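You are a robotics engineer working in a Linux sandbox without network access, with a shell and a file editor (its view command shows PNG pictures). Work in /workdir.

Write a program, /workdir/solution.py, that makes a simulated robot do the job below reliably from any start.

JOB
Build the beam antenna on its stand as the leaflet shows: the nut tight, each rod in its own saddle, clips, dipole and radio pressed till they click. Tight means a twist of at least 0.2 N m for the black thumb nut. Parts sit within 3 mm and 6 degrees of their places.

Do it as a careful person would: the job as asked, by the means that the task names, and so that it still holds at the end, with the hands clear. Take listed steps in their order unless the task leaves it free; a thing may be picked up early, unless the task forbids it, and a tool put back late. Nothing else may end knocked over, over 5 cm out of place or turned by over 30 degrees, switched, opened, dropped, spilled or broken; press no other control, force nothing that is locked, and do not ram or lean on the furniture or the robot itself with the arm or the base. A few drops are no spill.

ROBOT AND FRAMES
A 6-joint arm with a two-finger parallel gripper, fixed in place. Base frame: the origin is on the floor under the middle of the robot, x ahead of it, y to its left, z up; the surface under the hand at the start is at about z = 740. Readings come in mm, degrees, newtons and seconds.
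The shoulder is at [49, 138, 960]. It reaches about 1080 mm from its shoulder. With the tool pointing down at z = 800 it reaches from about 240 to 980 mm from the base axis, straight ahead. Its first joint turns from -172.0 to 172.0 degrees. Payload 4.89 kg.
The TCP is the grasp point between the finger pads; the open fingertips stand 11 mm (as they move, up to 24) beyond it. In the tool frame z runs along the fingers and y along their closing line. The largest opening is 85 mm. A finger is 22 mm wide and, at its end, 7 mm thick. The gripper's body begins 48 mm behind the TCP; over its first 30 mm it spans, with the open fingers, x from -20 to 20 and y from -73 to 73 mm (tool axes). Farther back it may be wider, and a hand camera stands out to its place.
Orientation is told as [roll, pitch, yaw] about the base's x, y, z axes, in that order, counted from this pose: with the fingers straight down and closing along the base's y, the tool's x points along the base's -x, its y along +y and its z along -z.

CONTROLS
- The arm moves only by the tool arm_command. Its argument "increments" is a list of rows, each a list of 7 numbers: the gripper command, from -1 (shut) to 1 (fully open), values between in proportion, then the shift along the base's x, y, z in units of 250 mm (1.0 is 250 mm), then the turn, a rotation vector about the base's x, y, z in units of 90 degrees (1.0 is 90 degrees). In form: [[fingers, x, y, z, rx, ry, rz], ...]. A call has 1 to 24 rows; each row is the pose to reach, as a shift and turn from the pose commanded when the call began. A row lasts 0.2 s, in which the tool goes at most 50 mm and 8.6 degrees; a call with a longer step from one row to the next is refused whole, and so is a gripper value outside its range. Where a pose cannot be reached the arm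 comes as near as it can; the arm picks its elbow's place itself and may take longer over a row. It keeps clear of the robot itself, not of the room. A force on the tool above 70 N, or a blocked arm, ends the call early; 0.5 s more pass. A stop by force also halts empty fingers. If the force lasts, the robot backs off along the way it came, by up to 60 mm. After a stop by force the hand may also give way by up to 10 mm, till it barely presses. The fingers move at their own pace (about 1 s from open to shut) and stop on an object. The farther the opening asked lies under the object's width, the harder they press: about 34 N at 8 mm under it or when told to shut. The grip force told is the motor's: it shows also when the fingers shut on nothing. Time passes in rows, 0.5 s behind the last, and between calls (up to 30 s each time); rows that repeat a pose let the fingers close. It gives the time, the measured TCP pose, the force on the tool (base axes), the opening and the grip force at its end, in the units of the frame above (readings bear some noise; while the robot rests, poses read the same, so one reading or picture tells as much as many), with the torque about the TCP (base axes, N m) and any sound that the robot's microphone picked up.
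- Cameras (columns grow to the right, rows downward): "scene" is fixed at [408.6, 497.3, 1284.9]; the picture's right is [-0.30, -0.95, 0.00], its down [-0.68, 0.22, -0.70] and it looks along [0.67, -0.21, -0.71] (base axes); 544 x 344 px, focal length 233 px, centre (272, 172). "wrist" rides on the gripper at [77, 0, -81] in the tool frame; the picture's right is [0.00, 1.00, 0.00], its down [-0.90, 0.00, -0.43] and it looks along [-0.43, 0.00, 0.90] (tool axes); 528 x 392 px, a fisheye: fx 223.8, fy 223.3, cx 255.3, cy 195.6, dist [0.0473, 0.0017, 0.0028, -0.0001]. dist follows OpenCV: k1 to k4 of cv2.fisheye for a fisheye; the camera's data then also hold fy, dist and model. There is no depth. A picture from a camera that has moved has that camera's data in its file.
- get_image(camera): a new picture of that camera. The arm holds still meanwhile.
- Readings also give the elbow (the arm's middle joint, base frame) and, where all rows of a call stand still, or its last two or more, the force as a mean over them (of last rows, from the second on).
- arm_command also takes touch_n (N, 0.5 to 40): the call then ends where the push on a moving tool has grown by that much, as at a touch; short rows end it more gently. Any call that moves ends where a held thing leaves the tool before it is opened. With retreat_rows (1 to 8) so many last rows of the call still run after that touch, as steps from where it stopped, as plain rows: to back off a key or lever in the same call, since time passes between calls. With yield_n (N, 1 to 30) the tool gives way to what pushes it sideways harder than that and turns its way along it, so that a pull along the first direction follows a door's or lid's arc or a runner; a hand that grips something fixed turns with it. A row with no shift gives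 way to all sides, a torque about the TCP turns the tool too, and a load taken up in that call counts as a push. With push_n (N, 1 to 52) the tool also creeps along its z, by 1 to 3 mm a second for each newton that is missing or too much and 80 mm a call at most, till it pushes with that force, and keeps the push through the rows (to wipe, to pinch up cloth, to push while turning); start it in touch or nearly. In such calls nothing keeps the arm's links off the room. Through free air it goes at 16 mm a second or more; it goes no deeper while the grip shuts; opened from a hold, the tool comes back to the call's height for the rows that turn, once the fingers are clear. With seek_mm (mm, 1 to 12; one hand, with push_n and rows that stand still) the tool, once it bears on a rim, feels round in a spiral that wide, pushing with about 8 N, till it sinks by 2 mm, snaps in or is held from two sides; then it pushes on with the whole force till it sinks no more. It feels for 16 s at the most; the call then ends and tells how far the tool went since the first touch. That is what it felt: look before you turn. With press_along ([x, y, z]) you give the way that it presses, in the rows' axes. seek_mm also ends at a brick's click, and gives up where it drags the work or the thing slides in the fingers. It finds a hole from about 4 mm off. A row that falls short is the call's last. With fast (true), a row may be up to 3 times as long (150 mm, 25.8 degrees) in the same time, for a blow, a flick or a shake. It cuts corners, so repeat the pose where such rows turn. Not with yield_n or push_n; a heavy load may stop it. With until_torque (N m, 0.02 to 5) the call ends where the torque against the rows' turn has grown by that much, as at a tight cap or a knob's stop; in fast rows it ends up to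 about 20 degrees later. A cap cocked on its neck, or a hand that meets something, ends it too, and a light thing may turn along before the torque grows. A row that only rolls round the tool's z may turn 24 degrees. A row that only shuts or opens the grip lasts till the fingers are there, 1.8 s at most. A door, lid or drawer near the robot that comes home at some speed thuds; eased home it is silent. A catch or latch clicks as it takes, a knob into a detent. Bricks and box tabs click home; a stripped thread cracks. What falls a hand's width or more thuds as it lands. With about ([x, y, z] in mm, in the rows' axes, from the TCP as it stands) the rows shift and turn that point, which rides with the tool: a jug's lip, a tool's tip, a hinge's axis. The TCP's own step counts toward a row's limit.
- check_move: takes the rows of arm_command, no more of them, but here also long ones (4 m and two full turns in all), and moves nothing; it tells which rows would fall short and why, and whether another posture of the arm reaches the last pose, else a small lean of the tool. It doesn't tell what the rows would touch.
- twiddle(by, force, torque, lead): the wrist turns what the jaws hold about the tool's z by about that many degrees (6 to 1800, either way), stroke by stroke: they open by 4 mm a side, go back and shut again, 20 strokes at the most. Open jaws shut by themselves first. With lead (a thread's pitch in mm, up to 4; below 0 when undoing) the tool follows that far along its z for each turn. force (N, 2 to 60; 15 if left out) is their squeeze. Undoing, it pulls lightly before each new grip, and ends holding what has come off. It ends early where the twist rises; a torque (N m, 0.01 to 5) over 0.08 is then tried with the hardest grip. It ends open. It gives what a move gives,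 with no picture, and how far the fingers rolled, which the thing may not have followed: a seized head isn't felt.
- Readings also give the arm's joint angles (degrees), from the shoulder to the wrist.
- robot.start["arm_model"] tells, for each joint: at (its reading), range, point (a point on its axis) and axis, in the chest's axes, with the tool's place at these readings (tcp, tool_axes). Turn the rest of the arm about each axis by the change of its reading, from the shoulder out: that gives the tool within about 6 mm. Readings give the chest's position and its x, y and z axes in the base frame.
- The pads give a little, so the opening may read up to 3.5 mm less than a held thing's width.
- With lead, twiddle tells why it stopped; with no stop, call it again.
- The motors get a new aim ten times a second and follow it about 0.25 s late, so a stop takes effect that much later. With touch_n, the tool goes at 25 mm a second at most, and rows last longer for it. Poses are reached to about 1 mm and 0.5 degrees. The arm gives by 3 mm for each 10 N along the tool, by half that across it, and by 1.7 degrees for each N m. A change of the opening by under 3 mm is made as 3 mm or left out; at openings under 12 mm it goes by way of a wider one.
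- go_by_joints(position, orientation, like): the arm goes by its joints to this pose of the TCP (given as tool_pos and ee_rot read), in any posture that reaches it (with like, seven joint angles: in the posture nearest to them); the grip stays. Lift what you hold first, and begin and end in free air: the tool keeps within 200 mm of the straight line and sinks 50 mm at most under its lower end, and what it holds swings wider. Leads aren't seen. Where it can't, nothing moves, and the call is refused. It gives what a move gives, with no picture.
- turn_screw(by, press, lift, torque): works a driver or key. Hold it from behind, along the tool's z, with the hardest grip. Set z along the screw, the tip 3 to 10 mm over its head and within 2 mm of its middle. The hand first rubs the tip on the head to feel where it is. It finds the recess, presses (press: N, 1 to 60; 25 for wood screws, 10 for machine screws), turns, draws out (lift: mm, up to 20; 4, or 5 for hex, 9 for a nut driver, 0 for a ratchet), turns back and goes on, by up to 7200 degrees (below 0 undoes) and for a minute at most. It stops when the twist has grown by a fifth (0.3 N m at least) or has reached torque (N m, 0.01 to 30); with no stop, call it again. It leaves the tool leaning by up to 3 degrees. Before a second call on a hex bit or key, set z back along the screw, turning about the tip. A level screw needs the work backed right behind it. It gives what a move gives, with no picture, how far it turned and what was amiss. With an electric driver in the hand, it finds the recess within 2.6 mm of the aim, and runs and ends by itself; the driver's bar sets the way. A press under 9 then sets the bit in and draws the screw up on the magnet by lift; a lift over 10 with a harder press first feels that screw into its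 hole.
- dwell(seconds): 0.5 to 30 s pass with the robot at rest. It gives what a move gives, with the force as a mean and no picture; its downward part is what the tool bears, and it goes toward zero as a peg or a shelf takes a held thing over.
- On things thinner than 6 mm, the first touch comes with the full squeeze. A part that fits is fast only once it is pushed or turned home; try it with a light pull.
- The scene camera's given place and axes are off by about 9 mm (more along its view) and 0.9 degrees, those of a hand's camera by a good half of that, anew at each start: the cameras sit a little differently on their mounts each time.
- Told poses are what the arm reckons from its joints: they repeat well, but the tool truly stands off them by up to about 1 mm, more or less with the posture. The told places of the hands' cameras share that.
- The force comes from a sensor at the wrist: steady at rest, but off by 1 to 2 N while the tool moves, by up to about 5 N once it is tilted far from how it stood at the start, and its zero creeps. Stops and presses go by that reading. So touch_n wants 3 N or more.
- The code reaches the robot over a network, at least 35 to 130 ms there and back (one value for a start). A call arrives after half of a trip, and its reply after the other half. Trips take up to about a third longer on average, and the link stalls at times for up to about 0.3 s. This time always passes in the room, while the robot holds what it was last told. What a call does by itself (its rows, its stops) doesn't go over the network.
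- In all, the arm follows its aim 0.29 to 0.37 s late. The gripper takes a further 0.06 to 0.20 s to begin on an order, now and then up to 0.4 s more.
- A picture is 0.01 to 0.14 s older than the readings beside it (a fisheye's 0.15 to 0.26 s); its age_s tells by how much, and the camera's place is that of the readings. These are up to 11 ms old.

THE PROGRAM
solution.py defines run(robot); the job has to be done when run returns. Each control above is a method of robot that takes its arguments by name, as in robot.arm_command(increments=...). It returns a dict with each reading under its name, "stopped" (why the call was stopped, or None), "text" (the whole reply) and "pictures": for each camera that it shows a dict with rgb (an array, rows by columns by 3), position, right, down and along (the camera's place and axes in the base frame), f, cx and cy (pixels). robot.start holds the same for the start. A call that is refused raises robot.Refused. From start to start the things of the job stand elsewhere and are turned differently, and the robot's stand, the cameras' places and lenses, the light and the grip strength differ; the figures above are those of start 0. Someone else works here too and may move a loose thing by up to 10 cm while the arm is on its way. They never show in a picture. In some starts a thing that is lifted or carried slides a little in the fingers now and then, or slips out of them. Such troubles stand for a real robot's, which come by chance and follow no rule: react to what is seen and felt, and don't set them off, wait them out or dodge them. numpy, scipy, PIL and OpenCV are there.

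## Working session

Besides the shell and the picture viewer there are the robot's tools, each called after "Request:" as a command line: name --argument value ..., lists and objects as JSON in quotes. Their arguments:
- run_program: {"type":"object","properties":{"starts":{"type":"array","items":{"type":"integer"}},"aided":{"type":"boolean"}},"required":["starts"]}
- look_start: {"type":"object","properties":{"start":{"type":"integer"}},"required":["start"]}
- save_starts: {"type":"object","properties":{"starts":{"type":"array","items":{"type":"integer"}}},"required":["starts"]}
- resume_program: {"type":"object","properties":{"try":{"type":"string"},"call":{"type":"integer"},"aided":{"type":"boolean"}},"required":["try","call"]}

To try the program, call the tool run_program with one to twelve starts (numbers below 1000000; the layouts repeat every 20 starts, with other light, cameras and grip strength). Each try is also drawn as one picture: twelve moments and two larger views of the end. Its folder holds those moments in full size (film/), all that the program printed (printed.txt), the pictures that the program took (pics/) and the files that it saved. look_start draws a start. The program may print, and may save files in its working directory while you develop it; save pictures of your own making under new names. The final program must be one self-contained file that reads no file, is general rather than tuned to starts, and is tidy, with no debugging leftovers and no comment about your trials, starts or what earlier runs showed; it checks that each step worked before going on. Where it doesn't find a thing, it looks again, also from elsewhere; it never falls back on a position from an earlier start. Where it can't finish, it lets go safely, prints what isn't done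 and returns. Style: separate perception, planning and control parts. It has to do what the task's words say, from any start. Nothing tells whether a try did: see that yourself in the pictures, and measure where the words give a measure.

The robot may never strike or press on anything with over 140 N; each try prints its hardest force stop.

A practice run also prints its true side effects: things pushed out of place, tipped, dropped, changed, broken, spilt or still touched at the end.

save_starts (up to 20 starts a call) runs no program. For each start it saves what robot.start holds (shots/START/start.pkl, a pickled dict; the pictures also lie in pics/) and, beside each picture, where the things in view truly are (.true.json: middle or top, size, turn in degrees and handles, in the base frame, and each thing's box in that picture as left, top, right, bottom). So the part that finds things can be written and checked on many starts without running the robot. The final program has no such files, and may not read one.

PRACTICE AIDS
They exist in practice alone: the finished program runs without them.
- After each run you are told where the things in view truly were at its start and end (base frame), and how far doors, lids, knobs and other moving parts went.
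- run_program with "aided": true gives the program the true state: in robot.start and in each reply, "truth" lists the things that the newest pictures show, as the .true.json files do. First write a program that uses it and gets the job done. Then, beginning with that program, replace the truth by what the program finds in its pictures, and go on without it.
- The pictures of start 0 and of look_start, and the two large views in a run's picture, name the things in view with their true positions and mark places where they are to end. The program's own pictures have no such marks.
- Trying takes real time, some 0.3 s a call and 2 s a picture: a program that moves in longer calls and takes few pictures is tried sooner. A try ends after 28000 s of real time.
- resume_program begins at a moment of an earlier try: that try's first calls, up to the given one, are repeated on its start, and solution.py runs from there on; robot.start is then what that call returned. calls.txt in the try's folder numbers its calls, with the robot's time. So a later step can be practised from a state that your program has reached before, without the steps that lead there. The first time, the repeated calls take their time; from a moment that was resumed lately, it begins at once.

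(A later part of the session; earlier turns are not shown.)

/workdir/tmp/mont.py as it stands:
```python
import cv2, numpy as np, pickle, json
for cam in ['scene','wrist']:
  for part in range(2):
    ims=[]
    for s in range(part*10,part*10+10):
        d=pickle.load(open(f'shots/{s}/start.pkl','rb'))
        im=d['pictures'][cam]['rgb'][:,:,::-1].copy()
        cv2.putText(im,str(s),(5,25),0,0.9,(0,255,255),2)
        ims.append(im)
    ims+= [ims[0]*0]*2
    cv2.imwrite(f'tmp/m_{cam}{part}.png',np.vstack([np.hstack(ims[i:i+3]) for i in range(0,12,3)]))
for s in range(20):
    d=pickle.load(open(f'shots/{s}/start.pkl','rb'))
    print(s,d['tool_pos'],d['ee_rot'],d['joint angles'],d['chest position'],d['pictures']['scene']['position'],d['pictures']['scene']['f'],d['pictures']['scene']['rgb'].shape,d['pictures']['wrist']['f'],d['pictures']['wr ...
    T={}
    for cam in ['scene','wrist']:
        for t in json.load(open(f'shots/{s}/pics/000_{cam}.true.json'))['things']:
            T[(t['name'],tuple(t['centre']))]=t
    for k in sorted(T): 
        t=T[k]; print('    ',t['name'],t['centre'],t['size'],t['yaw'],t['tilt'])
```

Request:
run_program --starts '[400,401,402,403,404,405,406,407,408,409,412,415]'

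```text
start 400: the program ran to its end; ended at 651 s after 319 calls; force stops 0; side effects: none; picture: runs/053_start400/film.png
truly, at the start (base frame, mm): antenna boom middle [811.0, 306.0, 755.0], turned -81.0 degrees; red antenna rod middle [634.0, 73.0, 759.0], turned -52.0 degrees; yellow antenna rod middle [568.0, 158.0, 759.0], turned -52.0 degrees; green antenna rod middle [656.0, 44.0, 759.0], turned -52.0 degrees; blue antenna rod middle [590.0, 130.0, 759.0], turned -52.0 degrees; purple antenna rod middle [612.0, 101.0, 759.0], turned -52.0 degrees; black thumb nut middle [591.0, 401.0, 747.0], turned -23.0 degrees; orange rod clip middle [636.0, 565.0, 747.0], turned -112.0 degrees; orange rod clip middle [568.0, 477.0, 747.0], turned -70.0 degrees; orange rod clip middle [549.0, 534.0, 747.0], turned -68.0 degrees; orange rod clip middle [511.0, 463.0, 747.0], turned -73.0 degrees; orange rod clip middle [513.0, 277.0, 747.0], turned -92.0 degrees; white dipole block middle [676.0, 293.0, 750.0], turned 73.0 degrees; teal link radio middle [923.0, 115.0, 773.0], turned -123.0 degrees; rod rest middle [612.0, 101.0, 750.0], turned -52.0 degrees
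truly, at the end (base frame, mm): antenna boom middle [670.0, 390.0, 809.0], turned -90.0 degrees; red antenna rod middle [670.0, 540.0, 814.0], turned -90.0 degrees; yellow antenna rod middle [671.0, 430.0, 814.0], turned -89.0 degrees; green antenna rod middle [671.0, 348.0, 814.0], turned -90.0 degrees; blue antenna rod middle [670.0, 294.0, 814.0], turned -90.0 degrees; purple antenna rod middle [670.0, 240.0, 814.0], turned -90.0 degrees; black thumb nut middle [670.0, 390.0, 816.0], turned -134.0 degrees; orange rod clip middle [671.0, 240.0, 825.0], turned -90.0 degrees; orange rod clip middle [670.0, 430.0, 825.0], turned -90.0 degrees; orange rod clip middle [670.0, 348.0, 825.0], turned -90.0 degrees; orange rod clip middle [671.0, 294.0, 825.0], turned -90.0 degrees; orange rod clip middle [670.0, 540.0, 825.0], turned -90.0 degrees; white dipole block middle [670.0, 485.0, 822.0], turned 90.0 degrees; teal link radio middle [670.0, 485.0, 849.0], turned -92.0 degrees; rod rest middle [612.0, 101.0, 750.0], turned -52.0 degrees; leaflet middle [1007.0, 379.0, 873.0], turned -85.0 degrees
The antenna is built.

start 401: the program ran to its end; ended at 673 s after 343 calls; force stops 0; side effects: none; picture: runs/053_start401/film.png
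truly, at the start (base frame, mm): antenna boom middle [765.0, 381.0, 755.0], turned -93.0 degrees; red antenna rod middle [654.0, 144.0, 759.0], turned -90.0 degrees; yellow antenna rod middle [653.0, 252.0, 759.0], turned -90.0 degrees; green antenna rod middle [654.0, 108.0, 759.0], turned -90.0 degrees; blue antenna rod middle [653.0, 216.0, 759.0], turned -90.0 degrees; purple antenna rod middle [654.0, 180.0, 759.0], turned -90.0 degrees; black thumb nut middle [550.0, 193.0, 747.0], turned 24.0 degrees; orange rod clip middle [597.0, 596.0, 747.0], turned -78.0 degrees; orange rod clip middle [558.0, 540.0, 747.0], turned -78.0 degrees; orange rod clip middle [541.0, 448.0, 747.0], turned -99.0 degrees; orange rod clip middle [498.0, 497.0, 747.0], turned -64.0 degrees; orange rod clip middle [560.0, 304.0, 747.0], turned -92.0 degrees; white dipole block middle [796.0, -4.0, 750.0], turned 86.0 degrees; teal link radio middle [807.0, 126.0, 773.0], turned -111.0 degrees; rod rest middle [654.0, 179.0, 750.0], turned -90.0 degrees; teal cell middle [755.0, -249.0, 755.0], turned -90.0 degrees
truly, at the end (base frame, mm): antenna boom middle [620.0, 440.0, 809.0], turned -90.0 degrees; red antenna rod middle [620.0, 590.0, 814.0], turned -90.0 degrees; yellow antenna rod middle [620.0, 480.0, 814.0], turned -90.0 degrees; green antenna rod middle [620.0, 398.0, 814.0], turned -90.0 degrees; blue antenna rod middle [620.0, 344.0, 814.0], turned -90.0 degrees; purple antenna rod middle [621.0, 290.0, 814.0], turned -90.0 degrees; black thumb nut middle [620.0, 440.0, 816.0], turned -61.0 degrees; orange rod clip middle [620.0, 398.0, 825.0], turned -90.0 degrees; orange rod clip middle [620.0, 480.0, 825.0], turned -89.0 degrees; orange rod clip middle [620.0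, 344.0, 825.0], turned 90.0 degrees; orange rod clip middle [620.0, 290.0, 825.0], turned -90.0 degrees; orange rod clip middle [619.0, 590.0, 825.0], turned -90.0 degrees; white dipole block middle [619.0, 535.0, 822.0], turned 90.0 degrees; teal link radio middle [619.0, 535.0, 849.0], turned -81.0 degrees; rod rest middle [654.0, 179.0, 750.0], turned -90.0 degrees; plug stand middle [807.0, 126.0, 748.0], turned -111.0 degrees
The antenna is built.

start 402: the program ran to its end; ended at 660 s after 328 calls; force stops 0; side effects: none; picture: runs/053_start402/film.png
truly, at the start (base frame, mm): antenna boom middle [843.0, 472.0, 755.0], turned -92.0 degrees; red antenna rod middle [596.0, 176.0, 759.0], turned -117.0 degrees; yellow antenna rod middle [644.0, 273.0, 759.0], turned -117.0 degrees; green antenna rod middle [579.0, 144.0, 759.0], turned -117.0 degrees; blue antenna rod middle [628.0, 241.0, 759.0], turned -117.0 degrees; purple antenna rod middle [612.0, 209.0, 759.0], turned -117.0 degrees; black thumb nut middle [722.0, 350.0, 747.0], turned 158.0 degrees; orange rod clip middle [580.0, 502.0, 747.0], turned -126.0 degrees; orange rod clip middle [561.0, 582.0, 747.0], turned -67.0 degrees; orange rod clip middle [536.0, 501.0, 747.0], turned -95.0 degrees; orange rod clip middle [518.0, 404.0, 747.0], turned -87.0 degrees; orange rod clip middle [576.0, 380.0, 747.0], turned -117.0 degrees; white dipole block middle [784.0, 344.0, 750.0], turned 175.0 degrees; teal link radio middle [766.0, 154.0, 773.0], turned -111.0 degrees; rod rest middle [612.0, 208.0, 750.0], turned -117.0 degrees; plug stand middle [766.0, 154.0, 748.0], turned -111.0 degrees
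truly, at the end (base frame, mm): antenna boom middle [670.0, 441.0, 809.0], turned -90.0 degrees; red antenna rod middle [670.0, 590.0, 814.0], turned -90.0 degrees; yellow antenna rod middle [670.0, 481.0, 814.0], turned -90.0 degrees; green antenna rod middle [671.0, 399.0, 814.0], turned -90.0 degrees; blue antenna rod middle [671.0, 344.0, 814.0], turned -90.0 degrees; purple antenna rod middle [671.0, 291.0, 814.0], turned -90.0 degrees; black thumb nut middle [670.0, 440.0, 816.0], turned 76.0 degrees; orange rod clip middle [670.0, 345.0, 825.0], turned -90.0 degrees; orange rod clip middle [669.0, 591.0, 825.0], turned -90.0 degrees; orange rod clip middle [671.0, 291.0, 825.0], turned -90.0 degrees; orange rod clip middle [670.0, 481.0, 825.0], turned -89.0 degrees; orange rod clip middle [670.0, 399.0, 825.0], turned -90.0 degrees; white dipole block middle [670.0, 536.0, 822.0], turned 90.0 degrees; teal link radio middle [670.0, 536.0, 849.0], turned -81.0 degrees; rod rest middle [613.0, 210.0, 750.0], turned -117.0 degrees; plug stand middle [766.0, 154.0, 748.0], turned -111.0 degrees
The antenna is built.

start 403: the program ran to its end; ended at 731 s after 349 calls; force stops 0; side effects: none; picture: runs/053_start403/film.png
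truly, at the start (base frame, mm): antenna boom middle [727.0, 304.0, 755.0], turned -91.0 degrees; red antenna rod middle [609.0, -26.0, 759.0], turned -91.0 degrees; yellow antenna rod middle [611.0, 82.0, 759.0], turned -91.0 degrees; green antenna rod middle [609.0, -62.0, 759.0], turned -91.0 degrees; blue antenna rod middle [610.0, 46.0, 759.0], turned -91.0 degrees; purple antenna rod middle [610.0, 10.0, 759.0], turned -91.0 degrees; black thumb nut middle [662.0, -179.0, 747.0], turned -111.0 degrees; orange rod clip middle [536.0, 384.0, 747.0], turned -118.0 degrees; orange rod clip middle [475.0, 374.0, 747.0], turned -96.0 degrees; orange rod clip middle [565.0, 450.0, 747.0], turned -94.0 degrees; orange rod clip middle [521.0, 279.0, 747.0], turned -105.0 degrees; orange rod clip middle [538.0, 209.0, 747.0], turned -93.0 degrees; white dipole block middle [737.0, 16.0, 750.0], turned 174.0 degrees; teal link radio middle [835.0, -16.0, 773.0], turned -97.0 degrees; rod rest middle [610.0, 9.0, 750.0], turned -91.0 degrees
truly, at the end (base frame, mm): antenna boom middle [620.0, 290.0, 809.0], turned -90.0 degrees; red antenna rod middle [620.0, 440.0, 814.0], turned -90.0 degrees; yellow antenna rod middle [620.0, 330.0, 814.0], turned -90.0 degrees; green antenna rod middle [620.0, 248.0, 814.0], turned -90.0 degrees; blue antenna rod middle [620.0, 193.0, 814.0], turned -90.0 degrees; purple antenna rod middle [620.0, 140.0, 814.0], turned -90.0 degrees; black thumb nut middle [620.0, 290.0, 816.0], turned -167.0 degrees; orange rod clip middle [620.0, 194.0, 825.0], turned -90.0 degrees; orange rod clip middle [620.0, 248.0, 825.0], turned -90.0 degrees; orange rod clip middle [620.0, 140.0, 825.0], turned -90.0 degrees; orange rod clip middle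 [620.0, 440.0, 825.0], turned -90.0 degrees; orange rod clip middle [620.0, 330.0, 825.0], turned -90.0 degrees; white dipole block middle [620.0, 385.0, 822.0], turned -90.0 degrees; teal link radio middle [620.0, 385.0, 849.0], turned -67.0 degrees; rod rest middle [610.0, 10.0, 750.0], turned -91.0 degrees
The antenna is built.

start 404: the program ran to its end; ended at 1124 s after 538 calls; force stops 0; side effects: ba purple on the floor; picture: runs/053_start404/film.png
truly, at the start (base frame, mm): antenna boom middle [841.0, 379.0, 755.0], turned -102.0 degrees; red antenna rod middle [626.0, 173.0, 759.0], turned -116.0 degrees; yellow antenna rod middle [673.0, 271.0, 759.0], turned -116.0 degrees; green antenna rod middle [611.0, 141.0, 759.0], turned -116.0 degrees; blue antenna rod middle [657.0, 238.0, 759.0], turned -116.0 degrees; purple antenna rod middle [642.0, 206.0, 759.0], turned -116.0 degrees; black thumb nut middle [706.0, 469.0, 747.0], turned -39.0 degrees; orange rod clip middle [543.0, 535.0, 747.0], turned -66.0 degrees; orange rod clip middle [578.0, 377.0, 747.0], turned -99.0 degrees; orange rod clip middle [637.0, 470.0, 747.0], turned -85.0 degrees; orange rod clip middle [544.0, 440.0, 747.0], turned -106.0 degrees; orange rod clip middle [513.0, 328.0, 747.0], turned -92.0 degrees; white dipole block middle [773.0, 36.0, 750.0], turned 9.0 degrees; teal link radio middle [910.0, 91.0, 773.0], turned -84.0 degrees; rod rest middle [642.0, 205.0, 750.0], turned -116.0 degrees; teal cell middle [805.0, -298.0, 755.0], turned -90.0 degrees
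truly, at the end (base frame, mm): antenna boom middle [670.0, 391.0, 809.0], turned -90.0 degrees; red antenna rod middle [671.0, 540.0, 814.0], turned -90.0 degrees; yellow antenna rod middle [670.0, 430.0, 814.0], turned -90.0 degrees; green antenna rod middle [670.0, 349.0, 814.0], turned -90.0 degrees; blue antenna rod middle [670.0, 295.0, 814.0], turned -90.0 degrees; black thumb nut middle [670.0, 390.0, 816.0], turned -130.0 degrees; orange rod clip middle [543.0, 535.0, 747.0], turned -66.0 degrees; orange rod clip middle [802.0, 522.0, 747.0], turned -69.0 degrees; orange rod clip middle [786.0, 458.0, 747.0], turned -84.0 degrees; orange rod clip middle [544.0, 440.0, 747.0], turned -106.0 degrees; orange rod clip middle [513.0, 328.0, 747.0], turned -92.0 degrees; white dipole block middle [773.0, 36.0, 750.0], turned 9.0 degrees; teal link radio middle [910.0, 91.0, 773.0], turned -84.0 degrees; plug stand middle [910.0, 91.0, 748.0], turned -84.0 degrees; rod rest middle [642.0, 206.0, 750.0], turned -116.0 degrees; leaflet middle [1044.0, 373.0, 873.0], turned -82.0 degrees
Setback: stopped in row 9: the held thing left the tool.
Setback: stopped in row 9: the held thing left the tool.
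Setback: stopped in row 8: the held thing left the tool.
Setback: the purple rod isn't to be seen.
Setback: the purple rod isn't to be seen.
Setback: the purple rod isn't to be seen.
Setback: the purple rod isn't to be seen.
Setback: the purple rod isn't to be seen.
Setback: the purple rod isn't to be seen.
Setback: the purple rod isn't to be seen.
Setback: the purple rod isn't to be seen.
Not done: purple rod, clip, clip, clip, clip, clip, dipole, radio.

start 405: the program ran to its end; ended at 727 s after 367 calls; force stops 0; side effects: none; picture: runs/053_start405/film.png
truly, at the start (base frame, mm): antenna boom middle [837.0, 397.0, 755.0], turned -90.0 degrees; red antenna rod middle [608.0, 59.0, 759.0], turned -116.0 degrees; yellow antenna rod middle [654.0, 156.0, 759.0], turned -116.0 degrees; green antenna rod middle [592.0, 26.0, 759.0], turned -116.0 degrees; blue antenna rod middle [639.0, 124.0, 759.0], turned -116.0 degrees; purple antenna rod middle [623.0, 91.0, 759.0], turned -116.0 degrees; black thumb nut middle [591.0, 388.0, 747.0], turned 119.0 degrees; orange rod clip middle [599.0, 529.0, 747.0], turned -79.0 degrees; orange rod clip middle [537.0, 517.0, 747.0], turned -67.0 degrees; orange rod clip middle [551.0, 459.0, 747.0], turned -114.0 degrees; orange rod clip middle [595.0, 329.0, 747.0], turned -102.0 degrees; orange rod clip middle [583.0, 265.0, 747.0], turned -123.0 degrees; white dipole block middle [719.0, 322.0, 750.0], turned -25.0 degrees; teal link radio middle [858.0, 59.0, 773.0], turned -108.0 degrees; rod rest middle [623.0, 91.0, 750.0], turned -116.0 degrees
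truly, at the end (base frame, mm): antenna boom middle [670.0, 390.0, 809.0], turned -90.0 degrees; red antenna rod middle [671.0, 540.0, 814.0], turned -90.0 degrees; yellow antenna rod middle [671.0, 430.0, 814.0], turned -90.0 degrees; green antenna rod middle [671.0, 348.0, 814.0], turned -90.0 degrees; blue antenna rod middle [670.0, 295.0, 814.0], turned -90.0 degrees; purple antenna rod middle [670.0, 240.0, 814.0], turned -90.0 degrees; black thumb nut middle [670.0, 390.0, 816.0], turned 7.0 degrees; orange rod clip middle [670.0, 348.0, 825.0], turned -90.0 degrees; orange rod clip middle [670.0, 240.0, 825.0], turned -90.0 degrees; orange rod clip middle [670.0, 294.0, 825.0], turned -90.0 degrees; orange rod clip middle [670.0, 430.0, 825.0], turned -90.0 degrees; orange rod clip middle [671.0, 540.0, 825.0], turned -90.0 degrees; white dipole block middle [670.0, 485.0, 822.0], turned -90.0 degrees; teal link radio middle [670.0, 485.0, 849.0], turned -78.0 degrees; rod rest middle [623.0, 91.0, 750.0], turned -116.0 degrees
Setback: the red rod didn't come up.
The antenna is built.

start 406: the program ran to its end; ended at 1045 s after 486 calls; force stops 0; side effects: none; picture: runs/053_start406/film.png
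truly, at the start (base frame, mm): antenna boom middle [804.0, 422.0, 755.0], turned -98.0 degrees; red antenna rod middle [669.0, 39.0, 759.0], turned -90.0 degrees; yellow antenna rod middle [668.0, 147.0, 759.0], turned -90.0 degrees; green antenna rod middle [669.0, 3.0, 759.0], turned -90.0 degrees; blue antenna rod middle [668.0, 111.0, 759.0], turned -90.0 degrees; purple antenna rod middle [668.0, 75.0, 759.0], turned -90.0 degrees; black thumb nut middle [884.0, -38.0, 747.0], turned -37.0 degrees; orange rod clip middle [654.0, 423.0, 747.0], turned -92.0 degrees; orange rod clip middle [675.0, 494.0, 747.0], turned -72.0 degrees; orange rod clip middle [641.0, 549.0, 747.0], turned -75.0 degrees; orange rod clip middle [651.0, 308.0, 747.0], turned -113.0 degrees; orange rod clip middle [672.0, 196.0, 747.0], turned -110.0 degrees; white dipole block middle [821.0, 76.0, 750.0], turned -8.0 degrees; teal link radio middle [893.0, 126.0, 773.0], turned -93.0 degrees; rod rest middle [668.0, 74.0, 750.0], turned -90.0 degrees
truly, at the end (base frame, mm): antenna boom middle [720.0, 390.0, 809.0], turned -90.0 degrees; red antenna rod middle [720.0, 540.0, 814.0], turned -90.0 degrees; yellow antenna rod middle [720.0, 430.0, 814.0], turned -90.0 degrees; green antenna rod middle [720.0, 347.0, 814.0], turned -90.0 degrees; blue antenna rod middle [720.0, 294.0, 814.0], turned -90.0 degrees; purple antenna rod middle [720.0, 240.0, 814.0], turned -90.0 degrees; black thumb nut middle [720.0, 390.0, 816.0], turned -48.0 degrees; orange rod clip middle [720.0, 348.0, 825.0], turned -90.0 degrees; orange rod clip middle [720.0, 240.0, 825.0], turned -91.0 degrees; orange rod clip middle [720.0, 294.0, 825.0], turned -90.0 degrees; orange rod clip middle [720.0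, 430.0, 825.0], turned -90.0 degrees; orange rod clip middle [720.0, 540.0, 825.0], turned -90.0 degrees; white dipole block middle [720.0, 485.0, 822.0], turned -90.0 degrees; teal link radio middle [720.0, 485.0, 849.0], turned -63.0 degrees; rod rest middle [669.0, 74.0, 750.0], turned -90.0 degrees; plug stand middle [893.0, 126.0, 748.0], turned -93.0 degrees
Setback: stopped in row 10: the held thing left the tool.
The antenna is built.

start 407: the program ran to its end; ended at 774 s after 390 calls; force stops 0; side effects: none; picture: runs/053_start407/film.png
truly, at the start (base frame, mm): antenna boom middle [867.0, 369.0, 755.0], turned -90.0 degrees; red antenna rod middle [697.0, -16.0, 759.0], turned -108.0 degrees; yellow antenna rod middle [730.0, 87.0, 759.0], turned -108.0 degrees; green antenna rod middle [687.0, -50.0, 759.0], turned -108.0 degrees; blue antenna rod middle [719.0, 52.0, 759.0], turned -108.0 degrees; purple antenna rod middle [708.0, 18.0, 759.0], turned -108.0 degrees; black thumb nut middle [747.0, 154.0, 747.0], turned -15.0 degrees; orange rod clip middle [579.0, 367.0, 747.0], turned -105.0 degrees; orange rod clip middle [594.0, 477.0, 747.0], turned -53.0 degrees; orange rod clip middle [600.0, 426.0, 747.0], turned -93.0 degrees; orange rod clip middle [542.0, 438.0, 747.0], turned -65.0 degrees; orange rod clip middle [592.0, 317.0, 747.0], turned -71.0 degrees; white dipole block middle [667.0, 232.0, 750.0], turned 111.0 degrees; teal link radio middle [831.0, 1.0, 773.0], turned -56.0 degrees
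truly, at the end (base frame, mm): antenna boom middle [670.0, 340.0, 809.0], turned -90.0 degrees; red antenna rod middle [671.0, 490.0, 814.0], turned -90.0 degrees; yellow antenna rod middle [670.0, 380.0, 814.0], turned -90.0 degrees; green antenna rod middle [670.0, 298.0, 814.0], turned -90.0 degrees; blue antenna rod middle [671.0, 244.0, 814.0], turned -90.0 degrees; purple antenna rod middle [670.0, 190.0, 814.0], turned -90.0 degrees; black thumb nut middle [670.0, 340.0, 816.0], turned -106.0 degrees; orange rod clip middle [670.0, 380.0, 825.0], turned -90.0 degrees; orange rod clip middle [670.0, 190.0, 825.0], turned 90.0 degrees; orange rod clip middle [670.0, 244.0, 825.0], turned -90.0 degrees; orange rod clip middle [670.0, 298.0, 825.0], turned -90.0 degrees; orange rod clip middle [670.0, 490.0, 825.0], turned 90.0 degrees; white dipole block middle [670.0, 435.0, 822.0], turned 90.0 degrees; teal link radio middle [670.0, 435.0, 849.0], turned -29.0 degrees; rod rest middle [709.0, 19.0, 750.0], turned -108.0 degrees; plug stand middle [831.0, 1.0, 748.0], turned -56.0 degrees
Setback: stopped in row 6: the held thing left the tool.
The antenna is built.

start 408: the program ran to its end; ended at 712 s after 354 calls; force stops 0; side effects: none; picture: runs/053_start408/film.png
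truly, at the start (base frame, mm): antenna boom middle [763.0, 412.0, 755.0], turned -91.0 degrees; red antenna rod middle [639.0, 209.0, 759.0], turned -98.0 degrees; yellow antenna rod middle [654.0, 316.0, 759.0], turned -98.0 degrees; green antenna rod middle [634.0, 173.0, 759.0], turned -98.0 degrees; blue antenna rod middle [649.0, 280.0, 759.0], turned -98.0 degrees; purple antenna rod middle [644.0, 245.0, 759.0], turned -98.0 degrees; black thumb nut middle [605.0, 6.0, 747.0], turned 74.0 degrees; orange rod clip middle [536.0, 546.0, 747.0], turned -112.0 degrees; orange rod clip middle [583.0, 570.0, 747.0], turned -71.0 degrees; orange rod clip middle [525.0, 440.0, 747.0], turned -77.0 degrees; orange rod clip middle [480.0, 495.0, 747.0], turned -68.0 degrees; orange rod clip middle [537.0, 287.0, 747.0], turned -128.0 degrees; white dipole block middle [666.0, 56.0, 750.0], turned -7.0 degrees; teal link radio middle [784.0, 171.0, 773.0], turned -103.0 degrees; teal cell middle [755.0, -248.0, 755.0], turned -90.0 degrees; teal cell middle [755.0, -293.0, 755.0], turned -90.0 degrees
truly, at the end (base frame, mm): antenna boom middle [620.0, 440.0, 809.0], turned -90.0 degrees; red antenna rod middle [619.0, 591.0, 814.0], turned -90.0 degrees; yellow antenna rod middle [620.0, 481.0, 814.0], turned -90.0 degrees; green antenna rod middle [620.0, 399.0, 814.0], turned -90.0 degrees; blue antenna rod middle [621.0, 345.0, 814.0], turned -90.0 degrees; purple antenna rod middle [621.0, 291.0, 814.0], turned -89.0 degrees; black thumb nut middle [620.0, 440.0, 816.0], turned -9.0 degrees; orange rod clip middle [620.0, 344.0, 825.0], turned -90.0 degrees; orange rod clip middle [620.0, 398.0, 825.0], turned -90.0 degrees; orange rod clip middle [620.0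, 480.0, 825.0], turned -90.0 degrees; orange rod clip middle [621.0, 290.0, 825.0], turned -90.0 degrees; orange rod clip middle [619.0, 590.0, 825.0], turned -89.0 degrees; white dipole block middle [620.0, 535.0, 822.0], turned 90.0 degrees; teal link radio middle [620.0, 535.0, 849.0], turned -72.0 degrees; rod rest middle [644.0, 246.0, 750.0], turned -98.0 degrees; plug stand middle [784.0, 171.0, 748.0], turned -103.0 degrees
The antenna is built.

start 409: the program ran to its end; ended at 767 s after 378 calls; force stops 0; side effects: none; picture: runs/053_start409/film.png
truly, at the start (base frame, mm): antenna boom middle [876.0, 433.0, 755.0], turned -82.0 degrees; red antenna rod middle [717.0, 181.0, 759.0], turned -79.0 degrees; yellow antenna rod middle [696.0, 287.0, 759.0], turned -79.0 degrees; green antenna rod middle [724.0, 145.0, 759.0], turned -79.0 degrees; blue antenna rod middle [703.0, 251.0, 759.0], turned -79.0 degrees; purple antenna rod middle [710.0, 216.0, 759.0], turned -79.0 degrees; black thumb nut middle [779.0, 349.0, 747.0], turned -157.0 degrees; orange rod clip middle [696.0, 368.0, 747.0], turned -107.0 degrees; orange rod clip middle [617.0, 479.0, 747.0], turned -92.0 degrees; orange rod clip middle [657.0, 393.0, 747.0], turned -94.0 degrees; white dipole block middle [801.0, 13.0, 750.0], turned 151.0 degrees; teal link radio middle [919.0, 90.0, 773.0], turned -79.0 degrees; rod rest middle [710.0, 216.0, 750.0], turned -79.0 degrees
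truly, at the end (base frame, mm): antenna boom middle [770.0, 440.0, 809.0], turned -90.0 degrees; red antenna rod middle [771.0, 591.0, 814.0], turned -90.0 degrees; yellow antenna rod middle [771.0, 481.0, 814.0], turned -90.0 degrees; green antenna rod middle [770.0, 399.0, 814.0], turned -90.0 degrees; blue antenna rod middle [771.0, 345.0, 814.0], turned -90.0 degrees; purple antenna rod middle [770.0, 291.0, 814.0], turned -90.0 degrees; black thumb nut middle [770.0, 440.0, 816.0], turned 61.0 degrees; orange rod clip middle [770.0, 398.0, 825.0], turned -90.0 degrees; orange rod clip middle [770.0, 290.0, 825.0], turned -90.0 degrees; orange rod clip middle [771.0, 590.0, 825.0], turned -90.0 degrees; orange rod clip middle [770.0, 480.0, 825.0], turned -90.0 degrees; orange rod clip middle [770.0, 344.0, 825.0], turned -90.0 degrees; white dipole block middle [770.0, 535.0, 822.0], turned 90.0 degrees; teal link radio middle [770.0, 535.0, 849.0], turned -50.0 degrees; rod rest middle [709.0, 217.0, 750.0], turned -79.0 degrees; plug stand middle [919.0, 90.0, 748.0], turned -79.0 degrees
Setback: the red rod slipped out.
The antenna is built.

start 412: the program ran to its end; ended at 1128 s after 549 calls; force stops 0; side effects: none; picture: runs/053_start412/film.png
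truly, at the start (base frame, mm): antenna boom middle [762.0, 367.0, 755.0], turned -98.0 degrees; red antenna rod middle [657.0, 17.0, 759.0], turned -82.0 degrees; yellow antenna rod middle [642.0, 124.0, 759.0], turned -82.0 degrees; green antenna rod middle [663.0, -18.0, 759.0], turned -82.0 degrees; blue antenna rod middle [647.0, 88.0, 759.0], turned -82.0 degrees; purple antenna rod middle [652.0, 53.0, 759.0], turned -82.0 degrees; black thumb nut middle [687.0, 222.0, 747.0], turned 53.0 degrees; orange rod clip middle [546.0, 487.0, 747.0], turned -61.0 degrees; orange rod clip middle [590.0, 385.0, 747.0], turned -121.0 degrees; orange rod clip middle [645.0, 454.0, 747.0], turned -104.0 degrees; orange rod clip middle [569.0, 321.0, 747.0], turned -79.0 degrees; orange rod clip middle [577.0, 210.0, 747.0], turned -100.0 degrees; white dipole block middle [872.0, -67.0, 750.0], turned -98.0 degrees; teal link radio middle [881.0, 51.0, 773.0], turned -83.0 degrees; rod rest middle [652.0, 52.0, 750.0], turned -82.0 degrees
truly, at the end (base frame, mm): antenna boom middle [670.0, 340.0, 809.0], turned -90.0 degrees; red antenna rod middle [671.0, 490.0, 814.0], turned -90.0 degrees; yellow antenna rod middle [670.0, 380.0, 814.0], turned -90.0 degrees; green antenna rod middle [670.0, 298.0, 814.0], turned -90.0 degrees; blue antenna rod middle [671.0, 244.0, 814.0], turned -90.0 degrees; purple antenna rod middle [670.0, 190.0, 814.0], turned -90.0 degrees; black thumb nut middle [670.0, 340.0, 816.0], turned -29.0 degrees; orange rod clip middle [670.0, 190.0, 825.0], turned -90.0 degrees; orange rod clip middle [670.0, 244.0, 825.0], turned -90.0 degrees; orange rod clip middle [670.0, 298.0, 825.0], turned -90.0 degrees; orange rod clip middle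 [671.0, 490.0, 825.0], turned -90.0 degrees; orange rod clip middle [670.0, 380.0, 825.0], turned -90.0 degrees; white dipole block middle [670.0, 435.0, 822.0], turned 90.0 degrees; teal link radio middle [670.0, 435.0, 849.0], turned -53.0 degrees; rod rest middle [652.0, 54.0, 750.0], turned -82.0 degrees; plug stand middle [881.0, 51.0, 748.0], turned -83.0 degrees
Setback: stopped in row 1: the held thing left the tool.
Setback: stopped in row 12: the held thing left the tool.
Setback: stopped in row 5: the held thing left the tool.
The antenna is built.

start 415: the program ran to its end; ended at 687 s after 345 calls; force stops 0; side effects: none; picture: runs/053_start415/film.png
truly, at the start (base frame, mm): antenna boom middle [774.0, 266.0, 755.0], turned -93.0 degrees; red antenna rod middle [597.0, 44.0, 759.0], turned -76.0 degrees; yellow antenna rod middle [572.0, 149.0, 759.0], turned -76.0 degrees; green antenna rod middle [606.0, 9.0, 759.0], turned -76.0 degrees; blue antenna rod middle [580.0, 114.0, 759.0], turned -76.0 degrees; purple antenna rod middle [589.0, 79.0, 759.0], turned -76.0 degrees; black thumb nut middle [650.0, -58.0, 747.0], turned -176.0 degrees; orange rod clip middle [642.0, 430.0, 747.0], turned -68.0 degrees; orange rod clip middle [566.0, 497.0, 747.0], turned -58.0 degrees; orange rod clip middle [567.0, 448.0, 747.0], turned -87.0 degrees; orange rod clip middle [603.0, 278.0, 747.0], turned -64.0 degrees; orange rod clip middle [550.0, 278.0, 747.0], turned -71.0 degrees; white dipole block middle [837.0, -68.0, 750.0], turned 5.0 degrees; teal link radio middle [725.0, 33.0, 773.0], turned -121.0 degrees; rod rest middle [589.0, 79.0, 750.0], turned -76.0 degrees; plug stand middle [725.0, 33.0, 748.0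], turned -121.0 degrees
truly, at the end (base frame, mm): antenna boom middle [670.0, 340.0, 809.0], turned -90.0 degrees; red antenna rod middle [670.0, 490.0, 814.0], turned -90.0 degrees; yellow antenna rod middle [671.0, 380.0, 814.0], turned -90.0 degrees; green antenna rod middle [671.0, 299.0, 814.0], turned -90.0 degrees; blue antenna rod middle [670.0, 244.0, 814.0], turned -90.0 degrees; purple antenna rod middle [671.0, 190.0, 814.0], turned -90.0 degrees; black thumb nut middle [670.0, 340.0, 816.0], turned 131.0 degrees; orange rod clip middle [670.0, 298.0, 825.0], turned -90.0 degrees; orange rod clip middle [670.0, 244.0, 825.0], turned 90.0 degrees; orange rod clip middle [670.0, 190.0, 825.0], turned -90.0 degrees; orange rod clip middle [670.0, 380.0, 825.0], turned 90.0 degrees; orange rod clip middle [670.0, 490.0, 825.0], turned -90.0 degrees; white dipole block middle [670.0, 435.0, 822.0], turned 90.0 degrees; teal link radio middle [670.0, 435.0, 849.0], turned -92.0 degrees; rod rest middle [589.0, 79.0, 750.0], turned -76.0 degrees; plug stand middle [725.0, 33.0, 748.0], turned -121.0 degrees
Setback: the clip isn't where it was seen.
The antenna is built.
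```

```bash
cd /workdir && cp solution.py tmp/final_053.py && rm -rf tmp/src_053 && cp -r src tmp/src_053 && cat tmp/map.py && grep -n "left the tool" runs/053_start404/calls.txt | cut -c1-200; ls runs/053_start404/pics | wc -l; head -5 runs/053_start404/calls.txt | cut -c1-200; cat mont.py
```

```text
import sys,glob,json,numpy as np
run=sys.argv[1]
calls=[l.split() for l in open(f'runs/{run}/calls.txt')]
g=[c for c in calls if c[3]=='get_image']
fs=sorted(glob.glob(f'runs/{run}/pics/*_wrist.json'))[1:]
print(len(g),len(fs))
T=np.array([[0,1,0],[-.9026,0,-.4305],[-.4305,0,.9026]]).T
for c,f in zip(g,fs):
    n=int(f.split('/')[-1][:3])
    if int(sys.argv[2])<=n<=int(sys.argv[3]):
        d=json.load(open(f)); R=np.array([d['right'],d['down'],d['along']]).T@T.T; tcp=np.array(d['position'])-R@[77,0,-81]
        print('pic',n,'call',c[0],c[1],np.round(tcp).astype(int),'slant %d'%np.degrees(np.arccos(-R[2,2].clip(-1,1))),end=' | ')
364
1 2.1 s arm_command
2 2.2 s get_image
3 5.6 s arm_command
4 5.7 s get_image
5 8.2 s arm_command
import sys,cv2,numpy as np
# usage: mont.py dir cols scale x0,y0,x1,y1 names...
D,cols,sc,box=sys.argv[1],int(sys.argv[2]),float(sys.argv[3]),[int(x) for x in sys.argv[4].split(',')]
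ims=[]
for n in sys.argv[5:]:
    im=cv2.imread(f'{D}/{n}' if n.endswith('png') or n.endswith('jpg') else f'{D}/{n}.png')[box[1]:box[3],box[0]:box[2]]
    im=cv2.resize(im,None,fx=sc,fy=sc,interpolation=cv2.INTER_CUBIC if sc>=1 else cv2.INTER_AREA)
    cv2.putText(im,n[-24:],(3,14),0,.5,(0,255,255),1); ims.append(im)
while len(ims)%cols: ims.append(ims[0]*0)
cv2.imwrite('/workdir/tmp/a.png',np.vstack([np.hstack(ims[i:i+cols]) for i in range(0,len(ims),cols)]))
```

View /workdir/runs/053_start404/film.png

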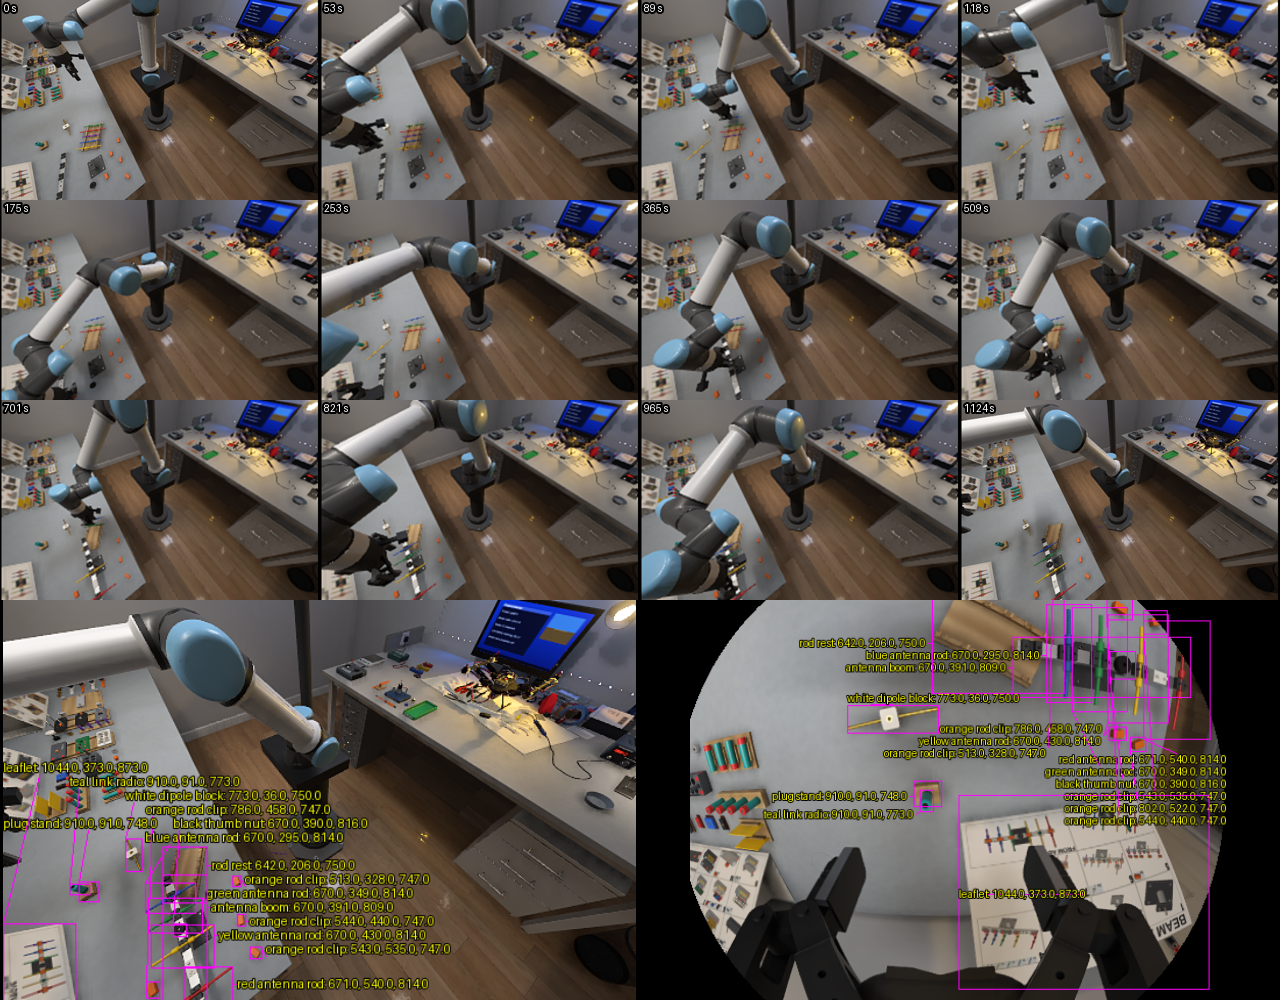

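```bash
cd /workdir && python3 tmp/map.py 053_start404 0 400 | tr '|' '\n' | awk 'NR>1' | sed -n '1,130p' | awk '{printf "%s;", $0} END{print ""}' | sed -E 's/ +/ /g; s/pic //g; s/call /c/g; s/slant /s/g' | cut -c1-6000; ls runs/053_start404/pics | head
```

```text
2 c2 2.2 [ 570 0 1051] s0 ; 5 c4 5.7 [ 570 400 1052] s0 ; 7 c6 8.3 [ 780 330 1051] s0 ; 10 c8 11.6 [ 780 0 1051] s0 ; 13 c10 17.0 [751 350 951] s0 ; 15 c12 19.2 [670 355 861] s0 ; 18 c14 23.5 [706 389 861] s0 ; 20 c16 27.8 [670 425 861] s0 ; 23 c18 30.1 [591 424 951] s0 ; 25 c20 34.6 [705 280 971] s0 ; 29 c23 55.9 [695 259 831] s0 ; 36 c28 65.7 [857 177 787] s0 ; 45 c35 78.0 [679 228 831] s0 ; 51 c40 87.5 [616 63 788] s0 ; 60 c47 100.0 [664 195 832] s0 ; 70 c55 115.1 [ 584 -59 1051] s0 ; 73 c57 117.6 [ 584 122 1051] s0 ; 75 c59 120.1 [ 694 31 1051] s0 ; 77 c61 122.7 [ 611 6 1051] s0 ; 80 c63 126.8 [ 611 406 1051] s0 ; 82 c65 130.2 [ 821 336 1051] s0 ; 85 c67 134.2 [ 821 6 1051] s0 ; 87 c69 138.7 [ 481 226 1051] s0 ; 90 c71 143.4 [ 681 -214 1051] s0 ; 93 c74 150.8 [ 641 586 1051] s0 ; 96 c76 155.9 [ 890 174 1051] s0 ; 101 c80 166.1 [638 470 820] s0 ; 107 c85 175.5 [786 458 791] s0 ; 115 c92 187.9 [578 376 821] s0 ; 124 c100 204.8 [ 583 -59 1051] s0 ; 126 c102 207.3 [ 584 121 1051] s0 ; 129 c104 209.9 [ 694 31 1051] s0 ; 131 c106 212.8 [ 536 -13 1051] s0 ; 133 c108 216.8 [ 536 387 1051] s0 ; 135 c110 220.2 [ 746 317 1051] s0 ; 138 c112 224.3 [ 746 -12 1051] s0 ; 140 c114 228.8 [ 406 207 1051] s0 ; 142 c116 233.8 [ 606 -233 1051] s0 ; 146 c119 241.1 [ 566 567 1051] s0 ; 148 c121 246.3 [ 826 157 1051] s0 ; 150 c123 250.3 [ 689 357 1052] s0 ; 153 c125 253.0 [ 689 537 1051] s0 ; 155 c127 255.5 [ 784 439 1052] s0 ; 157 c129 260.9 [623 379 860] s0 ; 159 c131 265.2 [597 434 859] s0 ; 162 c133 269.4 [652 460 860] s0 ;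 166 c137 280.4 [678 405 860] s0 ; 171 c141 298.9 [636 418 825] s0 ; 177 c146 309.1 [803 522 789] s0 ; 184 c153 320.8 [841 378 818] s0 ; 190 c158 330.8 [670 390 859] s0 ; 195 c163 340.4 [670 389 873] s0 ; 199 c166 346.6 [708 468 819] s0 ; 204 c171 357.0 [671 389 859] s0 ; 212 c178 367.2 [671 390 893] s0 ; 283 c242 538.4 [670 390 889] s0 ; 286 c245 543.5 [606 182 832] s0 ; 291 c250 554.2 [648 540 861] s0 ; 296 c255 561.9 [648 540 887] s0 ; 300 c258 567.8 [857 177 817] s0 ; 308 c266 583.2 [621 485 941] s0 ; 310 c268 585.8 [620 295 941] s0 ; 312 c270 588.7 [ 778 210 1051] s0 ; 314 c272 591.4 [ 778 391 1051] s0 ; 316 c274 593.7 [ 856 290 1051] s0 ; 319 c276 598.4 [802 208 866] s0 ; 321 c278 602.7 [791 275 865] s0 ; 323 c280 607.0 [860 285 865] s0 ; 327 c284 618.0 [869 217 865] s0 ; 330 c287 628.3 [ 584 -59 1051] s0 ; 333 c289 630.8 [ 584 121 1051] s0 ; 335 c291 633.3 [ 694 31 1051] s0 ; 337 c293 636.2 [ 546 29 1051] s0 ; 339 c295 640.4 [ 546 429 1051] s0 ; 341 c297 643.8 [ 756 359 1051] s0 ; 343 c299 647.8 [ 756 29 1052] s0 ; 345 c301 652.2 [ 416 249 1051] s0 ; 347 c303 657.2 [ 616 -191 1051] s0 ; 351 c306 664.5 [ 576 609 1051] s0 ; 353 c308 669.8 [ 836 199 1051] s0 ; 356 c311 677.2 [854 258 819] s0 ; 361 c316 687.6 [694 430 861] s0 ; 366 c321 695.6 [695 430 887] s0 ; 370 c324 700.9 [590 150 831] s0 ; 375 c329 710.9 [647 349 861] s0 ; 380 c334 719.6 [648 348 887] s0 ; 383 c337 724.4 [616 63 818] s0 ; 388 c342 734.9 [694 294 861] s0 ; 394 c347 743.6 [695 294 886] s0 ; 397 c350 748.5 [621 485 941] s0 ; 399 c352 751.1 [620 295 941] s0 ; ;
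000_scene.json
000_scene.png
000_wrist.json
000_wrist.png
002_wrist.json
002_wrist.png
005_wrist.json
005_wrist.png
007_wrist.json
007_wrist.png
```

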